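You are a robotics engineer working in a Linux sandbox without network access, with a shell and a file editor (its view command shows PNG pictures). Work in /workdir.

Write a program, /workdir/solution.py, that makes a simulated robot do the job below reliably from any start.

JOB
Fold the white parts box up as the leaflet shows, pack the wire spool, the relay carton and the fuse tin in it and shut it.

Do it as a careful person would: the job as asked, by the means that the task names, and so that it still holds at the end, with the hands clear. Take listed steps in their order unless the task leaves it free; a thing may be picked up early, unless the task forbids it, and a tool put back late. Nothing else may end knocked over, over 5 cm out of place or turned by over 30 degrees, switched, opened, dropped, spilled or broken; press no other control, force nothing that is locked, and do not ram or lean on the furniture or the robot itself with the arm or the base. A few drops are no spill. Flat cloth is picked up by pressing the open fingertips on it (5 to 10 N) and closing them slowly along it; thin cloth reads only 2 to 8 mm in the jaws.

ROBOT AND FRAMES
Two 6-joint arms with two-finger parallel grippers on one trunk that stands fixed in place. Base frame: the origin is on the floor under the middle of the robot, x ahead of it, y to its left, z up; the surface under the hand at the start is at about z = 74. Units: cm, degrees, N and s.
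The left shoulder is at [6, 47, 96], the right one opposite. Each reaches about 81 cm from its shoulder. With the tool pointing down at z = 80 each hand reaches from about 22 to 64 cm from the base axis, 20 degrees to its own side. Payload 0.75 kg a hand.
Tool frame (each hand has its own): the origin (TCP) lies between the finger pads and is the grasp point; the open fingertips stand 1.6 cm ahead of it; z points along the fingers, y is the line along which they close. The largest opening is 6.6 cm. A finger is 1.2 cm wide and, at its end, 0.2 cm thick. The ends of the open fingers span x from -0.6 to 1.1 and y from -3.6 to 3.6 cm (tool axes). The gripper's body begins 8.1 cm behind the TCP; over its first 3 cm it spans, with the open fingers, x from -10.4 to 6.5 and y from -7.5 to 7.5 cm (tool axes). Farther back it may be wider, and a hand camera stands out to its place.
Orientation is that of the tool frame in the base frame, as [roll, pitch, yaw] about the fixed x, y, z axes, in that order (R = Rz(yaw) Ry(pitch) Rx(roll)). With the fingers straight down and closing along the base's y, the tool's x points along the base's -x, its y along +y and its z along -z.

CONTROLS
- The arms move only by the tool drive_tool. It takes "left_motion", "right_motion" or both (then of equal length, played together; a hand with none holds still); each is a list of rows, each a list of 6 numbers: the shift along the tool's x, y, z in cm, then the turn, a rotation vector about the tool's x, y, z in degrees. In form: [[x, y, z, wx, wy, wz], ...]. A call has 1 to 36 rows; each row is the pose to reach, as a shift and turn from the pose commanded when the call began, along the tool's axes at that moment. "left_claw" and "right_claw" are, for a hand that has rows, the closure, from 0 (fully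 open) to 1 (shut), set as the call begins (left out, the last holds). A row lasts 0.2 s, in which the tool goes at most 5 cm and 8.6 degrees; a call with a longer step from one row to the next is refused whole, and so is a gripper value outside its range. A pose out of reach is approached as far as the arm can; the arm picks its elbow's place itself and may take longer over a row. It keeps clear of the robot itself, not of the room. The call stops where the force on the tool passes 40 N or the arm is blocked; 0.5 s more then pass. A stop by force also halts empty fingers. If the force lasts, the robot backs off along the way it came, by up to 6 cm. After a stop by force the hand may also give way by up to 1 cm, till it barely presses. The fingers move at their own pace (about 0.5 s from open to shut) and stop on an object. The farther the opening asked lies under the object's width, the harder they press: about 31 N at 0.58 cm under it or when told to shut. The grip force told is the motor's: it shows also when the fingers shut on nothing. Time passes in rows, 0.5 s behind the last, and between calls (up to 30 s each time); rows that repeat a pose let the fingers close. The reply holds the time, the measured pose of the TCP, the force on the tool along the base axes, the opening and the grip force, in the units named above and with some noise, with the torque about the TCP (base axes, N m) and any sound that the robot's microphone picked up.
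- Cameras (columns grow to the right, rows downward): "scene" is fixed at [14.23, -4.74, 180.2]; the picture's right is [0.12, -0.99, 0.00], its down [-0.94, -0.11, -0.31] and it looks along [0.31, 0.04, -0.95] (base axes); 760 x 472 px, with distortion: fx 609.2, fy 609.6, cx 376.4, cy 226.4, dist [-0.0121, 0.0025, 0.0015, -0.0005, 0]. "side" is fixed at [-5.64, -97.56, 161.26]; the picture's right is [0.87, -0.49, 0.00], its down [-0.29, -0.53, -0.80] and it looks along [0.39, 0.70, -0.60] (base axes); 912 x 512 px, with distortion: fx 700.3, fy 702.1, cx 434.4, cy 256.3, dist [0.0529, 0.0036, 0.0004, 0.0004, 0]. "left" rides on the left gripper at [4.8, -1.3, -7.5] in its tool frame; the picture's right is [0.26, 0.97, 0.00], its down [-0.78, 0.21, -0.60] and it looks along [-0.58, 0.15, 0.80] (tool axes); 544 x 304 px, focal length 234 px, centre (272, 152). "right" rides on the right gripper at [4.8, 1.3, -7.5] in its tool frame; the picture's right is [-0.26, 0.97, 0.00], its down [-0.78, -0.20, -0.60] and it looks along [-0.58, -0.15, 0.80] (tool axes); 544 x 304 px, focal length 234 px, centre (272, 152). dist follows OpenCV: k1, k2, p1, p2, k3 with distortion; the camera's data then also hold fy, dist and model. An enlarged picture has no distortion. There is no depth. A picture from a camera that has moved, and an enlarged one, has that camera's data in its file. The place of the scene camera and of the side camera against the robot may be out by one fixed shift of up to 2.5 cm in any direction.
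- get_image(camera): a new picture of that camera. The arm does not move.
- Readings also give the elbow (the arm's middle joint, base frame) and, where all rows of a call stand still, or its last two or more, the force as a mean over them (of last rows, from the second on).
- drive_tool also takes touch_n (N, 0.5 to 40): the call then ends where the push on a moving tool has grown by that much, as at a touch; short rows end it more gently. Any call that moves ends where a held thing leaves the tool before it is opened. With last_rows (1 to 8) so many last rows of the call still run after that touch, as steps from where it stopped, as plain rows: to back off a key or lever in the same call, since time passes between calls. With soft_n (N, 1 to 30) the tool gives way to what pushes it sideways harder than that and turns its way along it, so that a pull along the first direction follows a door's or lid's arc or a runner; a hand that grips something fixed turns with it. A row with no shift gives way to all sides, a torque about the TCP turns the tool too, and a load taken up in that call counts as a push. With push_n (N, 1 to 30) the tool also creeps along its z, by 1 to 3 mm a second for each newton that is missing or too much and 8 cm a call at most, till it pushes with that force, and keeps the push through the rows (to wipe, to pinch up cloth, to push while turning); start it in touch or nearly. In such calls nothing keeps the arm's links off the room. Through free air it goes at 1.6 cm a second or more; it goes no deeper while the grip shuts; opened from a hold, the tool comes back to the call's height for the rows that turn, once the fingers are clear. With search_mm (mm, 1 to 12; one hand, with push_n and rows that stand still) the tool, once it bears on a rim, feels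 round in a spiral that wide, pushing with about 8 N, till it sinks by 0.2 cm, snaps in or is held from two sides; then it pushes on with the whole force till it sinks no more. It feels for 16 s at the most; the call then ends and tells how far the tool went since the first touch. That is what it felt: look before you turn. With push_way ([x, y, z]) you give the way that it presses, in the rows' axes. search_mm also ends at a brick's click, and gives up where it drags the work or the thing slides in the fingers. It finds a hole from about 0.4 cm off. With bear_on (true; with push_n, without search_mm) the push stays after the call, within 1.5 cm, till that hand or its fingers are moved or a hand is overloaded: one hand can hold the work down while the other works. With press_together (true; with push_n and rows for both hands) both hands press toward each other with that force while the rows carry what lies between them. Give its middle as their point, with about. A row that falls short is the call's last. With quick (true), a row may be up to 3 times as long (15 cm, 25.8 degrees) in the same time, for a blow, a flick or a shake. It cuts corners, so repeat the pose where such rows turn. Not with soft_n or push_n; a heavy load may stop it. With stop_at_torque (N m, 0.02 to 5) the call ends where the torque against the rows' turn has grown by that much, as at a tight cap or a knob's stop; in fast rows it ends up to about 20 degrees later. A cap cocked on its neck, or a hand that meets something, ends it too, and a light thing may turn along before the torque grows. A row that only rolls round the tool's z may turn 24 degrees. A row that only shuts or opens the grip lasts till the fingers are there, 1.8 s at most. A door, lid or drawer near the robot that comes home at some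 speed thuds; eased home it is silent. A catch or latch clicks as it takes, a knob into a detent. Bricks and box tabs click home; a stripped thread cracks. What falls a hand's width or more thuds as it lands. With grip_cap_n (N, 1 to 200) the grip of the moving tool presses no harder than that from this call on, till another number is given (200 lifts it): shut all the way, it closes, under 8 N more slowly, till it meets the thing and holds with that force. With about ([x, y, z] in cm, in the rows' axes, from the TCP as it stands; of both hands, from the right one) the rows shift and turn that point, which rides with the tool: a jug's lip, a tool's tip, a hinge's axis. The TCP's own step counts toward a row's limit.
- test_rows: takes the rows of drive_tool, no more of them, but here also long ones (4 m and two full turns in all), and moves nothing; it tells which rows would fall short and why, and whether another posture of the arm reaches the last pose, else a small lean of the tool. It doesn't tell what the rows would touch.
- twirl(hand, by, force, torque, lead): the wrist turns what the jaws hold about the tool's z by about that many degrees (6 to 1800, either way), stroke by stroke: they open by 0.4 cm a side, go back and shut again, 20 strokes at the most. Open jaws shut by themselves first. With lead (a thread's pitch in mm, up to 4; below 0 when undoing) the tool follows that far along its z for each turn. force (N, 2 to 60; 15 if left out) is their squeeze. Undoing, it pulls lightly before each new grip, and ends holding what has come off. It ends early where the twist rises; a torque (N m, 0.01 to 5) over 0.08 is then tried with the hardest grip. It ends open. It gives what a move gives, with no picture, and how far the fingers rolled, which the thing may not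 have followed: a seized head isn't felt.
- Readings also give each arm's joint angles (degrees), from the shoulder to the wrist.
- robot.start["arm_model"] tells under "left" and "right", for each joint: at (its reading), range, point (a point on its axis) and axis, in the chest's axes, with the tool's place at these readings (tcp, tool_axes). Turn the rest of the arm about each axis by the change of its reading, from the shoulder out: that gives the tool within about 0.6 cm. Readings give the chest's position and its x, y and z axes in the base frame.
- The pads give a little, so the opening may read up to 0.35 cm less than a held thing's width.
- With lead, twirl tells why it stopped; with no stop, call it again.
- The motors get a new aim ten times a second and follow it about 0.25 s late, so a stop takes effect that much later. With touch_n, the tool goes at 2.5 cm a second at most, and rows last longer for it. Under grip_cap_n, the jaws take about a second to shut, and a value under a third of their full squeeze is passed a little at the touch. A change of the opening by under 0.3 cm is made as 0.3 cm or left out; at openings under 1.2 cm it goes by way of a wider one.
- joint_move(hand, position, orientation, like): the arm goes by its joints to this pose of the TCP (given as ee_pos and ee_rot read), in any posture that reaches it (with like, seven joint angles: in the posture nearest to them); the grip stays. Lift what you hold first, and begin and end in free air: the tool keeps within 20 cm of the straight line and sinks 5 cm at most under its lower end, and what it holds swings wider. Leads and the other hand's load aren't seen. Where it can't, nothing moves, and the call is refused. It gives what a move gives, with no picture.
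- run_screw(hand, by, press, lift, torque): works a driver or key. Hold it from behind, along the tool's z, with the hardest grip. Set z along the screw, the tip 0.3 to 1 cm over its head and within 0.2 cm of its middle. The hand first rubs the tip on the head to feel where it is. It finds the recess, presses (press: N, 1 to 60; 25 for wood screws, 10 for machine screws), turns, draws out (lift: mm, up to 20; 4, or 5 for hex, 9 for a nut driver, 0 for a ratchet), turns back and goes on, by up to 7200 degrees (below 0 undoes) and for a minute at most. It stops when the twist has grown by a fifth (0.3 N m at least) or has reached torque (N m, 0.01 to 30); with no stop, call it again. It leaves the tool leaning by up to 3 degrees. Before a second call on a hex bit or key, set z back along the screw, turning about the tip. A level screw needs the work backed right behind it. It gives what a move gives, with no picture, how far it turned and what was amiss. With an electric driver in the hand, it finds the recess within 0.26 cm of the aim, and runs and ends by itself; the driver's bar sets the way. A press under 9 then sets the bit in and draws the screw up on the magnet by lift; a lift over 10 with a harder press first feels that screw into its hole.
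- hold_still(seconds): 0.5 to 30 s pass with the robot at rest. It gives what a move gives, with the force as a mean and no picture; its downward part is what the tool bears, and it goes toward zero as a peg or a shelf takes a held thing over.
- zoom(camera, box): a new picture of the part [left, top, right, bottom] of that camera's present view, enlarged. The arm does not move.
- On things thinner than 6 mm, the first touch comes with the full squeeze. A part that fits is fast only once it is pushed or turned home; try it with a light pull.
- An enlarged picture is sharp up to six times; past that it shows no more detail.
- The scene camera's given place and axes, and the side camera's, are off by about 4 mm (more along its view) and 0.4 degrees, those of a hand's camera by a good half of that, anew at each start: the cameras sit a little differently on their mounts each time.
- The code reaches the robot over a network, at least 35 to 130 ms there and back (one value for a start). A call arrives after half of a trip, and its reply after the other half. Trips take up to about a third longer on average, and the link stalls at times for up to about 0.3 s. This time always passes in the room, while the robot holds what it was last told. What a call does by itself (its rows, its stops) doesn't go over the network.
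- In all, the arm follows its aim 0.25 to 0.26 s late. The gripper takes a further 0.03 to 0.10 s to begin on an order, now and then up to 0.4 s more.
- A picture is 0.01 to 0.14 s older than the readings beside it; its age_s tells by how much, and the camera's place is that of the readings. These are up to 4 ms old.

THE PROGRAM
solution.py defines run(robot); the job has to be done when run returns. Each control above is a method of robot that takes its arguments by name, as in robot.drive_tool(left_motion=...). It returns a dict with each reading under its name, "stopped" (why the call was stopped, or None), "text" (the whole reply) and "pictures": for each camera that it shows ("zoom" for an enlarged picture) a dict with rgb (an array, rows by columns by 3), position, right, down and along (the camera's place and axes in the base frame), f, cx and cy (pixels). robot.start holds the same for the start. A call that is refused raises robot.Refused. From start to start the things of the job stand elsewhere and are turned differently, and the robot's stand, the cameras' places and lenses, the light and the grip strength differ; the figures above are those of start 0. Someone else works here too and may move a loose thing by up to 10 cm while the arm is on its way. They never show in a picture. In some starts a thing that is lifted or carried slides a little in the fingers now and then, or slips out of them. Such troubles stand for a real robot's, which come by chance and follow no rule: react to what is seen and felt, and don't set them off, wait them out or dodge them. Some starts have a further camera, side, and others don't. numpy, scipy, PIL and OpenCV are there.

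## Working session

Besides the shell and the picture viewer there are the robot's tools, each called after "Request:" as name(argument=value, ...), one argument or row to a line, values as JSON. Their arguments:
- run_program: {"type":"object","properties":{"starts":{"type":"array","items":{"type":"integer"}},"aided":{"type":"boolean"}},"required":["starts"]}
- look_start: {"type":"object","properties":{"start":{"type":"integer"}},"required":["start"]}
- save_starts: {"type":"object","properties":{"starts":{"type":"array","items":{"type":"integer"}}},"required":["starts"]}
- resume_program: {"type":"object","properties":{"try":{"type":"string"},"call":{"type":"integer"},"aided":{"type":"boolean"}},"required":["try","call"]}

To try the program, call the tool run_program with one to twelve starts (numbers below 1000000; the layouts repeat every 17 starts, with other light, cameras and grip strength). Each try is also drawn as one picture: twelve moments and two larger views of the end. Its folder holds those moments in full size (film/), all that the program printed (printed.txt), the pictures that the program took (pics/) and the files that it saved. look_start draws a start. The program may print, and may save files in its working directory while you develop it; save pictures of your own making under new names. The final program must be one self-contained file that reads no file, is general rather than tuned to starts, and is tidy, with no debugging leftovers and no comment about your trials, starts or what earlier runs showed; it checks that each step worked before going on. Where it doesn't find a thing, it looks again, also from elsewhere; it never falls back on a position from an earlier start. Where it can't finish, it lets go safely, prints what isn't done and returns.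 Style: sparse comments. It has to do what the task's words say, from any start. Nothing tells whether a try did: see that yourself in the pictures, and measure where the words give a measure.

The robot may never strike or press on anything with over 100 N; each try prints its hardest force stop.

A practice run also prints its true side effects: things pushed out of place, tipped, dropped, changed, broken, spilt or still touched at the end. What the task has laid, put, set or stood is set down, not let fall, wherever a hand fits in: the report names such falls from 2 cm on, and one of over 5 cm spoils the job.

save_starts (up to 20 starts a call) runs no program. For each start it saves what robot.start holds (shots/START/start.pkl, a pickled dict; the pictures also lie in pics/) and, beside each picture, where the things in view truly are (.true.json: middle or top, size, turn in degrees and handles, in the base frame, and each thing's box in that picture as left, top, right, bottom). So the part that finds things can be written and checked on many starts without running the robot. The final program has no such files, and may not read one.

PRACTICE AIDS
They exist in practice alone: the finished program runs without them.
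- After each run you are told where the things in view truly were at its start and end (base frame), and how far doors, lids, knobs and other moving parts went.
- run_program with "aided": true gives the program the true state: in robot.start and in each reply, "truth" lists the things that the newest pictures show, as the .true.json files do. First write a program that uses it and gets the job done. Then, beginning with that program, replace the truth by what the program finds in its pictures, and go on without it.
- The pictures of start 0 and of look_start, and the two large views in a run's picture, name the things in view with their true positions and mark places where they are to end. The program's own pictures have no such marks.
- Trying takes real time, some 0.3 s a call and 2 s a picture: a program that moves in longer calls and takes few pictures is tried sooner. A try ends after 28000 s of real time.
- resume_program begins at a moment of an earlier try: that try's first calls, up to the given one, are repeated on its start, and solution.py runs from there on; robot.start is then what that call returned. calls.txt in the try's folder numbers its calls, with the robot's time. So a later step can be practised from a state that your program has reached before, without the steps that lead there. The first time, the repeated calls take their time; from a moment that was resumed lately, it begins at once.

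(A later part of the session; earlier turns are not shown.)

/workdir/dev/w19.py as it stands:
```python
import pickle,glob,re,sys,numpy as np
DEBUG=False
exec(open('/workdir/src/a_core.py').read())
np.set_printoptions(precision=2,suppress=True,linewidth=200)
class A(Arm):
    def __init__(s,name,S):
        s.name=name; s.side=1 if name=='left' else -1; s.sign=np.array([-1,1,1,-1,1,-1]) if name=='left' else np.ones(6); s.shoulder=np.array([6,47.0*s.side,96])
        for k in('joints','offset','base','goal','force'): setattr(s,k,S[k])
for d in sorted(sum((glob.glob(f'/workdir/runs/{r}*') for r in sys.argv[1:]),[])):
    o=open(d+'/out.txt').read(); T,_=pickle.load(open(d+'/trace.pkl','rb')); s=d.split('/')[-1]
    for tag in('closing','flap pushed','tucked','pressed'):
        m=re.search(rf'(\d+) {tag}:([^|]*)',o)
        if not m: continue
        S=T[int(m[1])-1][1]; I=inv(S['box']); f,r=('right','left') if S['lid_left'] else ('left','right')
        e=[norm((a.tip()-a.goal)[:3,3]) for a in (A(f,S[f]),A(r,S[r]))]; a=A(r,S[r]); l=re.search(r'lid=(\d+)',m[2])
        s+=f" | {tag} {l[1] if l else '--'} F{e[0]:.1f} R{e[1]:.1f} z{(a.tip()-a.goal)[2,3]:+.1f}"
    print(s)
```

Request:
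run_program(
  starts=[41,42,43,44,45,46,47,48,49,50,53,54],
  aided=true,
)

```text
start 41: the program ran to its end; ended at 1071 s after 450 calls; force stops 0; side effects: none; picture: runs/062_start41/film.png
truly, at the start (base frame, cm): white parts box middle [46.0, -1.4, 74.1], turned 172.0 degrees; wire spool middle [38.2, 43.4, 74.9], turned 162.0 degrees; white parts box inside top [45.9, -1.6, 74.3], turned 172.0 degrees; relay carton middle [58.8, -34.5, 74.9], turned 71.0 degrees; fuse tin middle [65.6, -20.0, 74.8], turned 46.0 degrees; white parts box inner wall middle [48.3, 14.7, 74.1], turned to -0.0 degrees (shut 90.0, open 0.0); white parts box wall top middle [47.9, 11.7, 74.1], turned to -0.0 degrees (shut 90.0, open 0.0); white parts box right front ear middle [36.2, 10.3, 74.1], turned to -0.0 degrees (shut 90.0, open 0.0); white parts box front wall middle [47.4, 8.8, 74.1], turned to -0.0 degrees (shut 90.0, open 0.0); white parts box right side middle [34.8, 0.2, 74.1], turned to -0.0 degrees (shut 90.0, open 0.0); white parts box left front ear middle [58.6, 7.1, 74.1], turned to -0.0 degrees (shut 90.0, open 0.0); white parts box left side middle [57.2, -3.1, 74.1], turned to -0.0 degrees (shut 90.0, open 0.0); white parts box right back ear middle [33.3, -10.0, 74.1], turned to 0.0 degrees (shut 90.0, open 0.0); white parts box back wall middle [44.5, -11.7, 74.1], turned to -0.0 degrees (shut 90.0, open 0.0); parts box leaflet middle [77.4, 13.9, 87.3], turned -95.0 degrees; white parts box left back ear middle [55.7, -13.2, 74.1], turned to 0.0 degrees (shut 90.0, open 0.0)
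truly, at the end (base frame, cm): white parts box middle [37.9, -2.5, 74.1], turned -179.0 degrees; relay carton middle [40.6, -0.2, 75.2], turned 92.0 degrees; fuse tin middle [34.1, -0.3, 75.1], turned 91.0 degrees
truly, parts that move: white parts box inner wall turns from 90 (shut) to 0 (open) degrees: -0 at the start, -0 to 124.8 on the way, 94.2 at the end; white parts box wall top turns from 90 (shut) to 0 (open) degrees: -0 at the start, -0 to 89 on the way, 85 at the end; white parts box right front ear turns from 90 (shut) to 0 (open) degrees: -0 at the start, -29.6 to 147.5 on the way, 89.6 at the end; white parts box front wall turns from 90 (shut) to 0 (open) degrees: -0 at the start, -0.3 to 90.5 on the way, 89.5 at the end; white parts box right side turns from 90 (shut) to 0 (open) degrees: -0 at the start, -0 to 147.3 on the way, 89.5 at the end; white parts box left front ear turns from 90 (shut) to 0 (open) degrees: -0 at the start, -20.9 to 146.3 on the way, 89.6 at the end; white parts box left side turns from 90 (shut) to 0 (open) degrees: -0 at the start, -0 to 143.8 on the way, 89.4 at the end; white parts box right back ear turns from 90 (shut) to 0 (open) degrees: 0 at the start, -29.5 to 148.7 on the way, 89.6 at the end

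start 42: the program ran to its end; ended at 1125 s after 484 calls; force stops 0; side effects: none; picture: runs/062_start42/film.png
truly, at the start (base frame, cm): white parts box middle [38.9, 2.6, 74.1], turned -152.0 degrees; wire spool middle [32.5, 34.1, 74.9], turned 35.0 degrees; white parts box inside top [39.0, 2.4, 74.3], turned -152.0 degrees; relay carton middle [34.8, -32.6, 74.9], turned -77.0 degrees; fuse tin middle [46.2, -38.2, 74.8], turned -31.0 degrees; white parts box right back ear middle [33.8, -11.8, 74.1], turned to 0.0 degrees (shut 90.0, open 0.0); white parts box right lid wing middle [39.6, -20.3, 74.1], turned to 0.0 degrees (shut 90.0, open 0.0); white parts box right side middle [28.9, -2.8, 74.1], turned to -0.0 degrees (shut 90.0, open 0.0); white parts box right front ear middle [24.1, 6.3, 74.1], turned to -0.0 degrees (shut 90.0, open 0.0); white parts box back wall middle [43.8, -6.5, 74.1], turned to -0.0 degrees (shut 90.0, open 0.0); white parts box front wall middle [34.0, 11.7, 74.1], turned to -0.0 degrees (shut 90.0, open 0.0); white parts box wall top middle [32.6, 14.3, 74.1], turned to -0.0 degrees (shut 90.0, open 0.0); white parts box inner wall middle [31.2, 16.9, 74.1], turned to -0.0 degrees (shut 90.0, open 0.0); white parts box lid middle [48.4, -15.1, 74.1], turned to 0.0 degrees (shut 90.0, open 0.0); white parts box lid flap middle [52.8, -23.4, 74.1], turned to 0.0 degrees (shut 90.0, open 0.0); white parts box left front ear middle [44.0, 17.0, 74.1], turned to -0.0 degrees (shut 90.0, open 0.0)
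truly, at the end (base frame, cm): white parts box middle [37.2, -2.0, 74.1], turned -178.0 degrees; relay carton middle [40.0, 0.0, 75.2], turned 92.0 degrees; fuse tin middle [33.2, -0.5, 75.1], turned -87.0 degrees
truly, parts that move: white parts box right back ear turns from 90 (shut) to 0 (open) degrees: 0 at the start, -33 to 147.8 on the way, 89.6 at the end; white parts box right lid wing turns from 90 (shut) to 0 (open) degrees: 0 at the start, -0.1 to 166.3 on the way, 99.5 at the end; white parts box right side turns from 90 (shut) to 0 (open) degrees: -0 at the start, -0 to 148 on the way, 89.4 at the end; white parts box right front ear turns from 90 (shut) to 0 (open) degrees: -0 at the start, -33.1 to 147.7 on the way, 89.6 at the end; white parts box back wall turns from 90 (shut) to 0 (open) degrees: -0 at the start, -1.2 to 90.5 on the way, 89.3 at the end; white parts box front wall turns from 90 (shut) to 0 (open) degrees: -0 at the start, -0.3 to 90.6 on the way, 89.5 at the end; white parts box wall top turns from 90 (shut) to 0 (open) degrees: -0 at the start, -0 to 88.4 on the way, 84.8 at the end; white parts box inner wall turns from 90 (shut) to 0 (open) degrees: -0 at the start, -0 to 125.3 on the way, 94.3 at the end

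start 43: the program ran to its end; ended at 1212 s after 505 calls; force stops 0; side effects: none; picture: runs/062_start43/film.png
truly, at the start (base frame, cm): white parts box middle [44.6, 11.5, 74.1], turned 165.0 degrees; wire spool middle [34.0, 36.5, 74.9], turned -87.0 degrees; white parts box inside top [44.5, 11.3, 74.3], turned 165.0 degrees; relay carton middle [38.7, -32.1, 74.9], turned 45.0 degrees; fuse tin middle [52.6, -30.0, 74.8], turned 52.0 degrees; white parts box right side middle [33.6, 14.4, 74.1], turned to -0.0 degrees (shut 90.0, open 0.0); white parts box right lid wing middle [29.4, -5.6, 74.1], turned to 0.0 degrees (shut 90.0, open 0.0); white parts box right front ear middle [36.3, 24.3, 74.1], turned to -0.0 degrees (shut 90.0, open 0.0); white parts box lid middle [39.4, -7.9, 74.1], turned to 0.0 degrees (shut 90.0, open 0.0); white parts box right back ear middle [31.0, 4.5, 74.1], turned to 0.0 degrees (shut 90.0, open 0.0); white parts box lid flap middle [36.9, -17.0, 74.1], turned to 0.0 degrees (shut 90.0, open 0.0); white parts box back wall middle [41.9, 1.5, 74.1], turned to -0.0 degrees (shut 90.0, open 0.0); white parts box front wall middle [47.3, 21.5, 74.1], turned to -0.0 degrees (shut 90.0, open 0.0); white parts box wall top middle [48.0, 24.4, 74.1], turned to -0.0 degrees (shut 90.0, open 0.0); white parts box inner wall middle [48.8, 27.2, 74.1], turned to -0.0 degrees (shut 90.0, open 0.0); white parts box left lid wing middle [49.1, -10.9, 74.1], turned to 0.0 degrees (shut 90.0, open 0.0)
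truly, at the end (base frame, cm): white parts box middle [37.7, -2.2, 74.1], turned -178.0 degrees; relay carton middle [40.6, 0.3, 75.2], turned 93.0 degrees; fuse tin middle [34.1, 0.2, 75.1], turned 92.0 degrees
truly, parts that move: white parts box right side turns from 90 (shut) to 0 (open) degrees: -0 at the start, -0 to 149.8 on the way, 89.3 at the end; white parts box right lid wing turns from 90 (shut) to 0 (open) degrees: 0 at the start, -0.1 to 164.8 on the way, 98.7 at the end; white parts box right front ear turns from 90 (shut) to 0 (open) degrees: -0 at the start, -40.5 to 147.8 on the way, 89.6 at the end; white parts box lid turns from 90 (shut) to 0 (open) degrees: 0 at the start, -1.5 to 92.2 on the way, 92.2 at the end; white parts box right back ear turns from 90 (shut) to 0 (open) degrees: 0 at the start, -40.5 to 150 on the way, 89.5 at the end; white parts box lid flap turns from 90 (shut) to 0 (open) degrees: 0 at the start, -27.7 to 112.1 on the way, 87.6 at the end; white parts box back wall turns from 90 (shut) to 0 (open) degrees: -0 at the start, -1 to 90.5 on the way, 88.2 at the end; white parts box front wall turns from 90 (shut) to 0 (open) degrees: -0 at the start, -0.3 to 90.6 on the way, 89.5 at the end
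Trying again: the relay carton was not grasped well.

start 44: the program ran to its end; ended at 1130 s after 476 calls; force stops 0; side effects: none; picture: runs/062_start44/film.png
truly, at the start (base frame, cm): white parts box middle [44.1, 5.5, 74.1], turned 142.0 degrees; wire spool middle [44.9, 34.0, 74.9], turned 123.0 degrees; white parts box inside top [44.0, 5.3, 74.3], turned 142.0 degrees; relay carton middle [36.0, -32.2, 74.9], turned -89.0 degrees; fuse tin middle [52.8, -27.8, 74.8], turned -84.0 degrees; white parts box right side middle [35.2, 12.4, 74.1], turned to -0.0 degrees (shut 90.0, open 0.0); white parts box right back ear middle [28.9, 4.3, 74.1], turned to 0.0 degrees (shut 90.0, open 0.0); white parts box left lid wing middle [39.6, -17.0, 74.1], turned to 0.0 degrees (shut 90.0, open 0.0); white parts box right front ear middle [41.5, 20.5, 74.1], turned to -0.0 degrees (shut 90.0, open 0.0); white parts box lid middle [31.7, -10.4, 74.1], turned to 0.0 degrees (shut 90.0, open 0.0); white parts box back wall middle [37.8, -2.7, 74.1], turned to -0.0 degrees (shut 90.0, open 0.0); white parts box lid flap middle [26.0, -17.8, 74.1], turned to 0.0 degrees (shut 90.0, open 0.0); white parts box left back ear middle [46.7, -9.6, 74.1], turned to 0.0 degrees (shut 90.0, open 0.0); white parts box front wall middle [50.5, 13.6, 74.1], turned to -0.0 degrees (shut 90.0, open 0.0); white parts box right lid wing middle [23.5, -4.4, 74.1], turned to 0.0 degrees (shut 90.0, open 0.0); white parts box wall top middle [52.3, 16.0, 74.1], turned to -0.0 degrees (shut 90.0, open 0.0)
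truly, at the end (base frame, cm): white parts box middle [37.1, -2.4, 74.1], turned -180.0 degrees; relay carton middle [40.1, -0.6, 75.2], turned 90.0 degrees; fuse tin middle [33.3, -0.2, 75.1], turned -89.0 degrees
truly, parts that move: white parts box right side turns from 90 (shut) to 0 (open) degrees: -0 at the start, -0 to 148.8 on the way, 89.3 at the end; white parts box right back ear turns from 90 (shut) to 0 (open) degrees: 0 at the start, -36.2 to 149.9 on the way, 89.4 at the end; white parts box left lid wing turns from 90 (shut) to 0 (open) degrees: 0 at the start, -0.3 to 165 on the way, 98.3 at the end; white parts box right front ear turns from 90 (shut) to 0 (open) degrees: -0 at the start, -36.2 to 147.6 on the way, 89.6 at the end; white parts box lid turns from 90 (shut) to 0 (open) degrees: 0 at the start, -4 to 92.1 on the way, 92.1 at the end; white parts box back wall turns from 90 (shut) to 0 (open) degrees: -0 at the start, -0.6 to 90.5 on the way, 87.6 at the end; white parts box lid flap turns from 90 (shut) to 0 (open) degrees: 0 at the start, -29 to 111.8 on the way, 87.6 at the end; white parts box left back ear turns from 90 (shut) to 0 (open) degrees: 0 at the start, -17.4 to 150.7 on the way, 89.4 at the end

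start 45: the program ran to its end; ended at 1166 s after 479 calls; force stops 0; side effects: none; picture: runs/062_start45/film.png
truly, at the start (base frame, cm): white parts box middle [38.0, 6.2, 74.1], turned -156.0 degrees; wire spool middle [51.5, 46.2, 74.9], turned 62.0 degrees; white parts box inside top [38.1, 6.0, 74.3], turned -156.0 degrees; relay carton middle [51.2, -39.6, 74.9], turned 133.0 degrees; fuse tin middle [60.4, -32.9, 74.8], turned 64.0 degrees; white parts box front wall middle [33.8, 15.6, 74.1], turned to -0.0 degrees (shut 90.0, open 0.0); white parts box wall top middle [32.6, 18.3, 74.1], turned to -0.0 degrees (shut 90.0, open 0.0); white parts box right back ear middle [31.8, -7.8, 74.1], turned to 0.0 degrees (shut 90.0, open 0.0); white parts box right lid wing middle [36.9, -16.7, 74.1], turned to 0.0 degrees (shut 90.0, open 0.0); white parts box inner wall middle [31.4, 21.0, 74.1], turned to -0.0 degrees (shut 90.0, open 0.0); white parts box right front ear middle [23.5, 11.0, 74.1], turned to -0.0 degrees (shut 90.0, open 0.0); white parts box left front ear middle [44.2, 20.1, 74.1], turned to -0.0 degrees (shut 90.0, open 0.0); white parts box back wall middle [42.2, -3.3, 74.1], turned to -0.0 degrees (shut 90.0, open 0.0); white parts box right side middle [27.7, 1.6, 74.1], turned to -0.0 degrees (shut 90.0, open 0.0); white parts box lid middle [46.1, -12.2, 74.1], turned to 0.0 degrees (shut 90.0, open 0.0); white parts box left side middle [48.4, 10.7, 74.1], turned to -0.0 degrees (shut 90.0, open 0.0)
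truly, at the end (base frame, cm): white parts box middle [36.7, -3.4, 74.1], turned 179.0 degrees; relay carton middle [39.2, -1.0, 75.2], turned 90.0 degrees; fuse tin middle [33.0, -0.6, 75.1], turned 90.0 degrees
truly, parts that move: white parts box front wall turns from 90 (shut) to 0 (open) degrees: -0 at the start, -0.2 to 90.6 on the way, 89.5 at the end; white parts box wall top turns from 90 (shut) to 0 (open) degrees: -0 at the start, -0 to 88.1 on the way, 84.8 at the end; white parts box right back ear turns from 90 (shut) to 0 (open) degrees: 0 at the start, -27.9 to 151 on the way, 89.6 at the end; white parts box right lid wing turns from 90 (shut) to 0 (open) degrees: 0 at the start, 0 to 163.7 on the way, 97.2 at the end; white parts box inner wall turns from 90 (shut) to 0 (open) degrees: -0 at the start, -0 to 124.9 on the way, 94.4 at the end; white parts box right front ear turns from 90 (shut) to 0 (open) degrees: -0 at the start, -27.9 to 147.8 on the way, 89.6 at the end; white parts box left front ear turns from 90 (shut) to 0 (open) degrees: -0 at the start, -12.7 to 148.7 on the way, 89.6 at the end; white parts box back wall turns from 90 (shut) to 0 (open) degrees: -0 at the start, -1.2 to 90.5 on the way, 87.7 at the end

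start 46: the program ran to its end; ended at 1192 s after 494 calls; force stops 0; side effects: none; picture: runs/062_start46/film.png
truly, at the start (base frame, cm): white parts box middle [39.7, -2.2, 74.1], turned -13.0 degrees; wire spool middle [35.5, 46.5, 74.9], turned -85.0 degrees; white parts box inside top [39.8, -2.0, 74.3], turned -13.0 degrees; relay carton middle [48.9, -31.9, 74.9], turned 145.0 degrees; fuse tin middle [38.4, -30.1, 74.8], turned -8.0 degrees; white parts box left back ear middle [31.0, 10.3, 74.1], turned to 0.0 degrees (shut 90.0, open 0.0); white parts box back wall middle [42.0, 7.9, 74.1], turned to -0.0 degrees (shut 90.0, open 0.0); white parts box left side middle [28.7, 0.3, 74.1], turned to -0.0 degrees (shut 90.0, open 0.0); white parts box left lid wing middle [34.3, 20.0, 74.1], turned to 0.0 degrees (shut 90.0, open 0.0); white parts box lid middle [44.2, 17.4, 74.1], turned to 0.0 degrees (shut 90.0, open 0.0); white parts box right back ear middle [53.0, 5.3, 74.1], turned to 0.0 degrees (shut 90.0, open 0.0); white parts box left front ear middle [26.4, -9.7, 74.1], turned to -0.0 degrees (shut 90.0, open 0.0); white parts box wall top middle [36.8, -15.2, 74.1], turned to -0.0 degrees (shut 90.0, open 0.0); white parts box inner wall middle [36.1, -18.1, 74.1], turned to -0.0 degrees (shut 90.0, open 0.0); white parts box front wall middle [37.4, -12.3, 74.1], turned to -0.0 degrees (shut 90.0, open 0.0); white parts box right lid wing middle [54.3, 15.4, 74.1], turned to 0.0 degrees (shut 90.0, open 0.0)
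truly, at the end (base frame, cm): white parts box middle [37.7, 2.8, 74.1], turned 0.0 degrees; relay carton middle [40.5, 5.2, 75.2], turned 90.0 degrees
truly, parts that move: white parts box left back ear turns from 90 (shut) to 0 (open) degrees: 0 at the start, -33.6 to 149.4 on the way, 89.5 at the end; white parts box back wall turns from 90 (shut) to 0 (open) degrees: -0 at the start, -1.2 to 90.5 on the way, 87.6 at the end; white parts box left side turns from 90 (shut) to 0 (open) degrees: -0 at the start, -0 to 148.2 on the way, 90.4 at the end; white parts box left lid wing turns from 90 (shut) to 0 (open) degrees: 0 at the start, 0 to 166.6 on the way, 99.5 at the end; white parts box lid turns from 90 (shut) to 0 (open) degrees: 0 at the start, -0.2 to 92 on the way, 92 at the end; white parts box right back ear turns from 90 (shut) to 0 (open) degrees: 0 at the start, -15 to 153.4 on the way, 89.5 at the end; white parts box left front ear turns from 90 (shut) to 0 (open) degrees: -0 at the start, -33.6 to 147.8 on the way, 89.6 at the end; white parts box wall top turns from 90 (shut) to 0 (open) degrees: -0 at the start, -0 to 87.3 on the way, 85.6 at the end

start 47: the program ran to its end; ended at 1223 s after 494 calls; force stops 0; side effects: none; picture: runs/062_start47/film.png
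truly, at the start (base frame, cm): white parts box middle [47.3, 9.4, 74.1], turned 171.0 degrees; wire spool middle [34.9, 31.3, 74.9], turned 156.0 degrees; white parts box inside top [47.3, 9.2, 74.3], turned 171.0 degrees; relay carton middle [43.9, -31.9, 74.9], turned 57.0 degrees; fuse tin middle [29.6, -38.1, 74.8], turned -82.0 degrees; white parts box right front ear middle [37.7, 21.3, 74.1], turned to -0.0 degrees (shut 90.0, open 0.0); white parts box right side middle [36.1, 11.2, 74.1], turned to -0.0 degrees (shut 90.0, open 0.0); white parts box lid flap middle [42.7, -19.7, 74.1], turned to 0.0 degrees (shut 90.0, open 0.0); white parts box front wall middle [48.9, 19.6, 74.1], turned to -0.0 degrees (shut 90.0, open 0.0); white parts box wall top middle [49.4, 22.5, 74.1], turned to -0.0 degrees (shut 90.0, open 0.0); white parts box inner wall middle [49.9, 25.5, 74.1], turned to -0.0 degrees (shut 90.0, open 0.0); white parts box right back ear middle [34.5, 1.0, 74.1], turned to 0.0 degrees (shut 90.0, open 0.0); white parts box lid middle [44.1, -10.5, 74.1], turned to 0.0 degrees (shut 90.0, open 0.0); white parts box left lid wing middle [54.2, -12.4, 74.1], turned to 0.0 degrees (shut 90.0, open 0.0); white parts box back wall middle [45.7, -0.8, 74.1], turned to -0.0 degrees (shut 90.0, open 0.0); white parts box right lid wing middle [34.0, -9.2, 74.1], turned to 0.0 degrees (shut 90.0, open 0.0)
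truly, at the end (base frame, cm): white parts box middle [37.0, -2.5, 74.1], turned -179.0 degrees; relay carton middle [40.1, -0.4, 75.2], turned -89.0 degrees; fuse tin middle [33.3, 0.0, 75.1], turned 92.0 degrees
truly, parts that move: white parts box right front ear turns from 90 (shut) to 0 (open) degrees: -0 at the start, -33.5 to 147.6 on the way, 89.6 at the end; white parts box right side turns from 90 (shut) to 0 (open) degrees: -0 at the start, -0 to 148.1 on the way, 89.5 at the end; white parts box lid flap turns from 90 (shut) to 0 (open) degrees: 0 at the start, -31.3 to 111.2 on the way, 86.3 at the end; white parts box front wall turns from 90 (shut) to 0 (open) degrees: -0 at the start, -0.3 to 90.6 on the way, 89.5 at the end; white parts box wall top turns from 90 (shut) to 0 (open) degrees: -0 at the start, -0 to 90.6 on the way, 86.4 at the end; white parts box inner wall turns from 90 (shut) to 0 (open) degrees: -0 at the start, -0 to 130.3 on the way, 92.8 at the end; white parts box right back ear turns from 90 (shut) to 0 (open) degrees: 0 at the start, -33.4 to 150.5 on the way, 89.6 at the end; white parts box lid turns from 90 (shut) to 0 (open) degrees: 0 at the start, -0.2 to 93.5 on the way, 93.5 at the end

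start 48: the program ran to its end; ended at 1217 s after 502 calls; force stops 2, the hardest at 43 N; side effects: none; picture: runs/062_start48/film.png
truly, at the start (base frame, cm): white parts box middle [40.0, 11.0, 74.1], turned -176.0 degrees; wire spool middle [47.2, 37.9, 74.9], turned -88.0 degrees; white parts box inside top [40.0, 10.8, 74.3], turned -176.0 degrees; relay carton middle [46.0, -36.6, 74.9], turned 177.0 degrees; fuse tin middle [34.1, -28.3, 74.8], turned -16.0 degrees; white parts box right side middle [28.7, 10.3, 74.1], turned to -0.0 degrees (shut 90.0, open 0.0); white parts box right lid wing middle [31.2, -10.1, 74.1], turned to 0.0 degrees (shut 90.0, open 0.0); white parts box right front ear middle [28.1, 20.5, 74.1], turned to -0.0 degrees (shut 90.0, open 0.0); white parts box front wall middle [39.4, 21.3, 74.1], turned to -0.0 degrees (shut 90.0, open 0.0); white parts box lid middle [41.3, -9.1, 74.1], turned to 0.0 degrees (shut 90.0, open 0.0); white parts box wall top middle [39.2, 24.3, 74.1], turned to -0.0 degrees (shut 90.0, open 0.0); white parts box lid flap middle [41.9, -18.4, 74.1], turned to 0.0 degrees (shut 90.0, open 0.0); white parts box right back ear middle [29.4, 0.0, 74.1], turned to 0.0 degrees (shut 90.0, open 0.0); white parts box inner wall middle [39.0, 27.2, 74.1], turned to -0.0 degrees (shut 90.0, open 0.0); white parts box back wall middle [40.7, 0.7, 74.1], turned to -0.0 degrees (shut 90.0, open 0.0); white parts box left side middle [51.3, 11.7, 74.1], turned to -0.0 degrees (shut 90.0, open 0.0)
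truly, at the end (base frame, cm): white parts box middle [27.1, 27.0, 74.1], turned -174.0 degrees; wire spool middle [27.0, 23.2, 75.2], turned -87.0 degrees; white parts box inside top [27.2, 26.9, 74.3], turned -174.0 degrees; relay carton middle [40.0, -1.2, 75.1], turned 93.0 degrees; fuse tin middle [57.8, -47.2, 74.8], turned -150.0 degrees; white parts box wall top middle [26.3, 34.3, 79.5], turned to 84.3 degrees (shut 90.0, open 0.0); white parts box front wall middle [26.3, 34.7, 76.8], turned to 89.5 degrees (shut 90.0, open 0.0); white parts box inner wall middle [26.4, 34.0, 76.9], turned to 94.9 degrees (shut 90.0, open 0.0); white parts box left front ear middle [32.1, 35.0, 76.8], turned to 89.6 degrees (shut 90.0, open 0.0); white parts box left side middle [35.8, 28.0, 76.8], turned to 89.1 degrees (shut 90.0, open 0.0); white parts box right side middle [18.5, 26.1, 76.8], turned to 90.0 degrees (shut 90.0, open 0.0); white parts box left back ear middle [33.7, 20.4, 76.8], turned to 89.4 degrees (shut 90.0, open 0.0); white parts box right back ear middle [22.3, 19.1, 76.8], turned to 89.3 degrees (shut 90.0, open 0.0); white parts box back wall middle [28.3, 16.8, 74.1], turned to 0.0 degrees (shut 90.0, open 0.0)
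truly, parts that move: white parts box right side turns from 90 (shut) to 0 (open) degrees: -0 at the start, -0 to 149.7 on the way, 90 at the end; white parts box right lid wing turns from 90 (shut) to 0 (open) degrees: 0 at the start, 0 to 167 on the way, 100 at the end; white parts box right front ear turns from 90 (shut) to 0 (open) degrees: -0 at the start, -40.1 to 147.9 on the way, 89.6 at the end; white parts box front wall turns from 90 (shut) to 0 (open) degrees: -0 at the start, -0.2 to 90.5 on the way, 89.5 at the end; white parts box lid turns from 90 (shut) to 0 (open) degrees: 0 at the start, -0.2 to 50.1 on the way, -0 at the end; white parts box wall top turns from 90 (shut) to 0 (open) degrees: -0 at the start, -0 to 88.9 on the way, 84.3 at the end; white parts box lid flap turns from 90 (shut) to 0 (open) degrees: 0 at the start, -31.9 to 112 on the way, 21.2 at the end; white parts box right back ear turns from 90 (shut) to 0 (open) degrees: 0 at the start, -40 to 150.9 on the way, 89.3 at the end
Trying again: the fuse tin was not grasped well.
Trying again: the move was stopped: stopped in row 12 (right hand): the force on the tool passed its limit at 40 N (the readings are from after the stop); the commanded pose is now the measured one.
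Trying again: the move was stopped: stopped in row 31 (left hand): the force on the tool passed its limit at 43 N (the readings are from after the stop); the commanded pose is now the measured one.
Trying again: the box was lost from view.
the box was not found again

start 49: the program ran to its end; ended at 1171 s after 492 calls; force stops 0; side effects: none; picture: runs/062_start49/film.png
truly, at the start (base frame, cm): white parts box middle [33.2, 4.6, 74.1], turned -153.0 degrees; wire spool middle [34.4, 33.5, 74.9], turned 31.0 degrees; white parts box inside top [33.2, 4.5, 74.3], turned -153.0 degrees; relay carton middle [35.0, -34.3, 74.9], turned -81.0 degrees; fuse tin middle [52.2, -35.6, 74.8], turned -78.0 degrees; white parts box front wall middle [28.5, 13.8, 74.1], turned to -0.0 degrees (shut 90.0, open 0.0); white parts box left side middle [43.2, 9.8, 74.1], turned to -0.0 degrees (shut 90.0, open 0.0); white parts box wall top middle [27.1, 16.5, 74.1], turned to -0.0 degrees (shut 90.0, open 0.0); white parts box left front ear middle [38.6, 18.9, 74.1], turned to -0.0 degrees (shut 90.0, open 0.0); white parts box inner wall middle [25.8, 19.1, 74.1], turned to -0.0 degrees (shut 90.0, open 0.0); white parts box back wall middle [37.9, -4.5, 74.1], turned to -0.0 degrees (shut 90.0, open 0.0); white parts box right side middle [23.1, -0.5, 74.1], turned to -0.0 degrees (shut 90.0, open 0.0); white parts box right lid wing middle [33.4, -18.2, 74.1], turned to 0.0 degrees (shut 90.0, open 0.0); white parts box right front ear middle [18.4, 8.6, 74.1], turned to -0.0 degrees (shut 90.0, open 0.0); white parts box left back ear middle [47.9, 0.7, 74.1], turned to 0.0 degrees (shut 90.0, open 0.0); white parts box lid flap middle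 [46.6, -21.6, 74.1], turned to 0.0 degrees (shut 90.0, open 0.0)
truly, at the end (base frame, cm): white parts box middle [37.6, -3.4, 74.1], turned -177.0 degrees; relay carton middle [40.6, -0.9, 75.2], turned -86.0 degrees; fuse tin middle [34.1, -0.9, 75.1], turned 91.0 degrees
truly, parts that move: white parts box front wall turns from 90 (shut) to 0 (open) degrees: -0 at the start, -0.2 to 90.6 on the way, 89.5 at the end; white parts box left side turns from 90 (shut) to 0 (open) degrees: -0 at the start, -0 to 142.1 on the way, 89.5 at the end; white parts box wall top turns from 90 (shut) to 0 (open) degrees: -0 at the start, -0 to 89.1 on the way, 85.6 at the end; white parts box left front ear turns from 90 (shut) to 0 (open) degrees: -0 at the start, -16 to 148.3 on the way, 89.6 at the end; white parts box inner wall turns from 90 (shut) to 0 (open) degrees: -0 at the start, -0 to 124.5 on the way, 93.6 at the end; white parts box back wall turns from 90 (shut) to 0 (open) degrees: -0 at the start, -1 to 90.5 on the way, 87.8 at the end; white parts box right side turns from 90 (shut) to 0 (open) degrees: -0 at the start, -0 to 147.9 on the way, 90 at the end; white parts box right lid wing turns from 90 (shut) to 0 (open) degrees: 0 at the start, 0 to 166.4 on the way, 99.4 at the end

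start 50: the program ran to its end; ended at 1122 s after 476 calls; force stops 0; side effects: none; picture: runs/062_start50/film.png
truly, at the start (base frame, cm): white parts box middle [41.3, -0.9, 74.1], turned -10.0 degrees; wire spool middle [45.8, 45.9, 74.9], turned 29.0 degrees; white parts box inside top [41.3, -0.8, 74.3], turned -10.0 degrees; relay carton middle [28.3, -32.8, 74.9], turned -157.0 degrees; fuse tin middle [44.1, -28.8, 74.8], turned 63.0 degrees; white parts box inner wall middle [38.5, -16.9, 74.1], turned to -0.0 degrees (shut 90.0, open 0.0); white parts box wall top middle [39.0, -14.0, 74.1], turned to -0.0 degrees (shut 90.0, open 0.0); white parts box right front ear middle [50.7, -12.9, 74.1], turned to -0.0 degrees (shut 90.0, open 0.0); white parts box front wall middle [39.5, -11.1, 74.1], turned to -0.0 degrees (shut 90.0, open 0.0); white parts box left front ear middle [28.4, -9.1, 74.1], turned to -0.0 degrees (shut 90.0, open 0.0); white parts box left back ear middle [31.9, 11.1, 74.1], turned to 0.0 degrees (shut 90.0, open 0.0); white parts box left side middle [30.1, 1.0, 74.1], turned to -0.0 degrees (shut 90.0, open 0.0); white parts box right side middle [52.4, -2.8, 74.1], turned to -0.0 degrees (shut 90.0, open 0.0); white parts box left lid wing middle [34.7, 21.0, 74.1], turned to 0.0 degrees (shut 90.0, open 0.0); white parts box back wall middle [43.0, 9.3, 74.1], turned to -0.0 degrees (shut 90.0, open 0.0); white parts box lid middle [44.7, 18.9, 74.1], turned to 0.0 degrees (shut 90.0, open 0.0)
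truly, at the end (base frame, cm): white parts box middle [37.3, 2.1, 74.1], turned -2.0 degrees; relay carton middle [40.4, 4.9, 75.2], turned -92.0 degrees
truly, parts that move: white parts box inner wall turns from 90 (shut) to 0 (open) degrees: -0 at the start, -0 to 126 on the way, 94.4 at the end; white parts box wall top turns from 90 (shut) to 0 (open) degrees: -0 at the start, -0 to 86.7 on the way, 84.8 at the end; white parts box right front ear turns from 90 (shut) to 0 (open) degrees: -0 at the start, -19.7 to 148.1 on the way, 89.6 at the end; white parts box front wall turns from 90 (shut) to 0 (open) degrees: -0 at the start, -0.3 to 90.5 on the way, 89.5 at the end; white parts box left front ear turns from 90 (shut) to 0 (open) degrees: -0 at the start, -34.1 to 147.7 on the way, 89.6 at the end; white parts box left back ear turns from 90 (shut) to 0 (open) degrees: 0 at the start, -34.1 to 148.8 on the way, 89.5 at the end; white parts box left side turns from 90 (shut) to 0 (open) degrees: -0 at the start, -0 to 148.3 on the way, 89.5 at the end; white parts box right side turns from 90 (shut) to 0 (open) degrees: -0 at the start, -0 to 143.4 on the way, 89.5 at the end

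start 53: the program ran to its end; ended at 1182 s after 499 calls; force stops 0; side effects: none; picture: runs/062_start53/film.png
truly, at the start (base frame, cm): white parts box middle [38.8, -8.7, 74.1], turned 14.0 degrees; wire spool middle [36.4, 41.0, 74.9], turned 26.0 degrees; white parts box inside top [38.8, -8.5, 74.3], turned 14.0 degrees; relay carton middle [58.1, -28.0, 74.9], turned -153.0 degrees; fuse tin middle [38.9, -44.9, 74.8], turned -76.0 degrees; white parts box back wall middle [36.4, 1.4, 74.1], turned to -0.0 degrees (shut 90.0, open 0.0); white parts box lid middle [34.0, 10.9, 74.1], turned to 0.0 degrees (shut 90.0, open 0.0); white parts box inner wall middle [42.7, -24.5, 74.1], turned to -0.0 degrees (shut 90.0, open 0.0); white parts box left back ear middle [25.4, -1.4, 74.1], turned to 0.0 degrees (shut 90.0, open 0.0); white parts box wall top middle [42.0, -21.6, 74.1], turned to -0.0 degrees (shut 90.0, open 0.0); white parts box left lid wing middle [24.0, 8.8, 74.1], turned to 0.0 degrees (shut 90.0, open 0.0); white parts box left front ear middle [30.3, -21.3, 74.1], turned to -0.0 degrees (shut 90.0, open 0.0); white parts box front wall middle [41.3, -18.7, 74.1], turned to -0.0 degrees (shut 90.0, open 0.0); white parts box right back ear middle [47.4, 4.0, 74.1], turned to 0.0 degrees (shut 90.0, open 0.0); white parts box right lid wing middle [43.9, 13.6, 74.1], turned to 0.0 degrees (shut 90.0, open 0.0); white parts box left side middle [27.8, -11.4, 74.1], turned to -0.0 degrees (shut 90.0, open 0.0)
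truly, at the end (base frame, cm): white parts box middle [36.6, 2.8, 74.1], turned 0.0 degrees; relay carton middle [39.6, 5.8, 75.2], turned -89.0 degrees
truly, parts that move: white parts box back wall turns from 90 (shut) to 0 (open) degrees: -0 at the start, -1 to 90.5 on the way, 87.7 at the end; white parts box lid turns from 90 (shut) to 0 (open) degrees: 0 at the start, -0.1 to 92.1 on the way, 92.1 at the end; white parts box inner wall turns from 90 (shut) to 0 (open) degrees: -0 at the start, -0 to 122.8 on the way, 93.3 at the end; white parts box left back ear turns from 90 (shut) to 0 (open) degrees: 0 at the start, -34.3 to 150.9 on the way, 89.6 at the end; white parts box wall top turns from 90 (shut) to 0 (open) degrees: -0 at the start, -0 to 88.2 on the way, 85.9 at the end; white parts box left lid wing turns from 90 (shut) to 0 (open) degrees: 0 at the start, 0 to 167.5 on the way, 100.3 at the end; white parts box left front ear turns from 90 (shut) to 0 (open) degrees: -0 at the start, -34.4 to 147.7 on the way, 89.6 at the end; white parts box front wall turns from 90 (shut) to 0 (open) degrees: -0 at the start, -0.3 to 90.6 on the way, 89.5 at the end
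Trying again: the fuse tin was not grasped well.

start 54: the program ran to its end; ended at 1153 s after 492 calls; force stops 0; side effects: none; picture: runs/062_start54/film.png
truly, at the start (base frame, cm): white parts box middle [46.5, 7.3, 74.1], turned 170.0 degrees; wire spool middle [26.8, 26.4, 74.9], turned -37.0 degrees; white parts box inside top [46.5, 7.1, 74.3], turned 170.0 degrees; relay carton middle [26.6, -33.4, 74.9], turned 44.0 degrees; fuse tin middle [44.4, -33.8, 74.8], turned 91.0 degrees; white parts box right front ear middle [37.2, 19.3, 74.1], turned to -0.0 degrees (shut 90.0, open 0.0); white parts box right side middle [35.4, 9.3, 74.1], turned to -0.0 degrees (shut 90.0, open 0.0); white parts box front wall middle [48.3, 17.5, 74.1], turned to -0.0 degrees (shut 90.0, open 0.0); white parts box lid flap middle [41.5, -21.7, 74.1], turned to 0.0 degrees (shut 90.0, open 0.0); white parts box wall top middle [48.8, 20.4, 74.1], turned to -0.0 degrees (shut 90.0, open 0.0); white parts box inner wall middle [49.3, 23.3, 74.1], turned to -0.0 degrees (shut 90.0, open 0.0); white parts box right lid wing middle [32.9, -11.1, 74.1], turned to 0.0 degrees (shut 90.0, open 0.0); white parts box lid middle [43.1, -12.5, 74.1], turned to 0.0 degrees (shut 90.0, open 0.0); white parts box right back ear middle [33.6, -0.9, 74.1], turned to 0.0 degrees (shut 90.0, open 0.0); white parts box back wall middle [44.8, -2.9, 74.1], turned to -0.0 degrees (shut 90.0, open 0.0); white parts box left lid wing middle [53.1, -14.6, 74.1], turned to 0.0 degrees (shut 90.0, open 0.0)
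truly, at the end (base frame, cm): white parts box middle [37.0, -2.6, 74.1], turned 180.0 degrees; relay carton middle [39.9, -0.3, 75.2], turned 90.0 degrees; fuse tin middle [33.2, -0.2, 75.1], turned 90.0 degrees
truly, parts that move: white parts box right front ear turns from 90 (shut) to 0 (open) degrees: -0 at the start, -31.7 to 147.8 on the way, 89.6 at the end; white parts box right side turns from 90 (shut) to 0 (open) degrees: -0 at the start, -0 to 147.7 on the way, 89.6 at the end; white parts box front wall turns from 90 (shut) to 0 (open) degrees: -0 at the start, -0.2 to 90.6 on the way, 89.5 at the end; white parts box lid flap turns from 90 (shut) to 0 (open) degrees: 0 at the start, -32.8 to 110.9 on the way, 85.7 at the end; white parts box wall top turns from 90 (shut) to 0 (open) degrees: -0 at the start, -0 to 87.8 on the way, 85 at the end; white parts box inner wall turns from 90 (shut) to 0 (open) degrees: -0 at the start, -0 to 126.9 on the way, 94.2 at the end; white parts box right lid wing turns from 90 (shut) to 0 (open) degrees: 0 at the start, 0 to 166.8 on the way, 99.5 at the end; white parts box lid turns from 90 (shut) to 0 (open) degrees: 0 at the start, -0.3 to 94.1 on the way, 94.1 at the end
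```

```bash
cd /workdir; for d in runs/062_*; do echo "#### $(basename $d) $(grep -oE "RETRY.{0,60}|FAILED.*|[0-9]+:s[^|]*BAD[^|]*|Traceback|DONE.*" $d/out.txt | tr '\n' ';' | cut -c1-500)"; done; echo; sed -n '/^\[1 /p;/^\[15 /,$p' runs/062_start48/out.txt | cut -c1-1500; cd dev; python3 w19.py 062
```

```text
#### 062_start41 DONE 448 1058.9;
#### 062_start42 DONE 482 1112.5;
#### 062_start43 177:s62 fe+-12(-20) be+-8(-20)BAD s+88 ;RETRY 425 the relay carton was not grasped well;DONE 503 1187.0;
#### 062_start44 176:s80 fe+0(-18)BAD be+-20 s+88 ;DONE 474 1104.3;
#### 062_start45 363:s58R4 e0.6 flap12(2)BAD ;DONE 477 1135.7;
#### 062_start46 147:s79 fe--5(-2) be--35(-2)BAD s-82 ;353:s50R4 bw40 lid0(20)BAD flap25 ;471:s51R4 e0.5 bw15 lid-2(8)BAD flap62 ;DONE 492 1176.5;
#### 062_start47 193:s73 fe+0(-16)BAD be+-20(-16) s+88 ;DONE 492 1192.6;
#### 062_start48 RETRY 74 the fuse tin was not grasped well;RETRY 347 the move was stopped: stopped in row 12 (right hand): t;376:s31R12 e0.5 bw44 lid0(19)BAD flap32 ;RETRY 381 the move was stopped: stopped in row 31 (left hand): th;391:s59R4 bw44(29)BAD lid1(21)BAD w+0 w-55(47) flap32(25) ;486:s00R12 e9.0 BADPOSE ;RETRY 486 the box was lost from view;494:s00R12 e9.0 BADPOSE ;497:s00R12 e9.0 BADPOSE ;501:s00R12 e9.0 BADPOSE ;FAILED the box was not found again;
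#### 062_start49 350:s53R4 e0.4 bw50 lid0(18)BAD flap28(32) ;DONE 490 1140.2;
#### 062_start50 177:s77 fe+-2(-16)BAD be+-20(-16) s+88 ;DONE 474 1096.7;
#### 062_start53 117:s77 fe--2 be--32(-1)BAD s-82 ;RETRY 434 the fuse tin was not grasped well;DONE 497 1162.7;
#### 062_start54 352:s58R4 e0.4 bw38 lid1(17)BAD flap32 ;469:s61 bw16 lid0(10)BAD flap68(63) ;490:s62 e0.7 bw94(88) lid84(94)BAD ;DONE 490 1133.1;

[1 making room n49 t101] 56:rela 0.57 d0.1 e0.2 | 60 grasped: e[ 0.3 0 -0.2] F[0 1 3] op 3.91 | 62 set down: e[-0 -0 0.1] F[ 0 -1 1] op 3.91 | 70:fuse 0.86 d0.1 e0.0 | 74 grasped: e[ 0.4 0.1 -0.2] F[-0 0 1] op 0.0 | RETRY 74 the fuse tin was not grasped well
[15 wire spool packed n450 t1083] 453:s61 | 457:wire 1.10 d0.2 e0.2 | 461 grasped: e[ 0.4 -0 -0.2] F[ 3 -1 0] op 4.71 | 463 set down: e[ 0.5 -0.1 -0.1] F[ 3 -4 5] op 4.71 | 
[16 relay carton packed n468 t1117] 471:s62 | 474:rela 0.75 d0.2 e0.2 | 478 grasped: e[ 0.2 0.3 -0.2] F[3 1 6] op 3.91 | 480 set down: e[-0.1 -0 0 ] F[1 5 6] op 3.91 | 
[17 fuse tin packed n485 t1148] 486:s00R12 e9.0 BADPOSE | RETRY 486 the box was lost from view
494:s00R12 e9.0 BADPOSE | 497:s00R12 e9.0 BADPOSE | 501:s00R12 e9.0 BADPOSE | FAILED the box was not found again
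062_start41 | closing 54 F0.4 R0.4 z-0.1 | flap pushed 56 F0.8 R0.3 z-0.1 | tucked 76 F0.5 R0.5 z+0.2 | pressed 89 F0.6 R0.2 z-0.1
062_start42 | closing 52 F0.4 R0.6 z+0.1 | flap pushed 56 F0.4 R0.5 z+0.0 | tucked 77 F0.2 R0.5 z+0.2 | pressed 90 F0.1 R0.3 z-0.1
062_start43 | closing 52 F0.4 R0.5 z+0.2 | flap pushed 56 F0.5 R0.3 z+0.1 | tucked 78 F0.4 R0.4 z+0.2 | pressed 90 F0.2 R0.1 z-0.1
062_start44 | closing 53 F0.7 R0.4 z+0.1 | flap pushed 56 F0.6 R0.4 z+0.2 | tucked 80 F0.5 R0.5 z+0.2 | pressed 91 F0.2 R0.1 z+0.1
062_start45 | closing 51 F0.4 R0.4 z+0.2 | flap pushed 60 F0.6 R0.3 z+0.1 | tucked 81 F0.5 R0.4 z+0.2 | pressed 91 F0.2 R0.2 z-0.0
062_start46 | closing 53 F0.3 R0.5 z+0.3 | flap pushed 58 F0.7 R0.4 z+0.3 | tucked 80 F0.5 R0.5 z+0.4 | pressed 90 F0.4 R0.2 z+0.1
062_start47 | closing 54 F0.4 R0.3 z-0.0 | flap pushed 58 F0.8 R0.3 z-0.1 | tucked 80 F0.3 R0.4 z+0.1 | pressed 92 F0.2 R0.2 z-0.1
062_start48
062_start49 | closing 54 F0.5 R0.3 z+0.0 | flap pushed 63 F0.7 R0.3 z+0.1 | tucked 81 F0.2 R0.4 z+0.2 | pressed 93 F0.2 R0.3 z-0.3
062_start50 | closing 54 F0.4 R0.5 z-0.1 | flap pushed 60 F0.7 R0.3 z-0.1 | tucked 81 F0.4 R0.3 z+0.1 | pressed 93 F0.4 R0.3 z-0.2
062_start53 | closing 51 F0.5 R0.6 z+0.2 | flap pushed 54 F0.5 R0.5 z+0.2 | tucked 80 F0.4 R0.6 z+0.2 | pressed 91 F0.3 R0.3 z-0.1
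062_start54 | closing 55 F0.3 R0.3 z+0.0 | flap pushed 62 F0.6 R0.3 z-0.0 | tucked 80 F0.2 R0.4 z+0.2 | pressed 92 F0.2 R0.2 z-0.1
```

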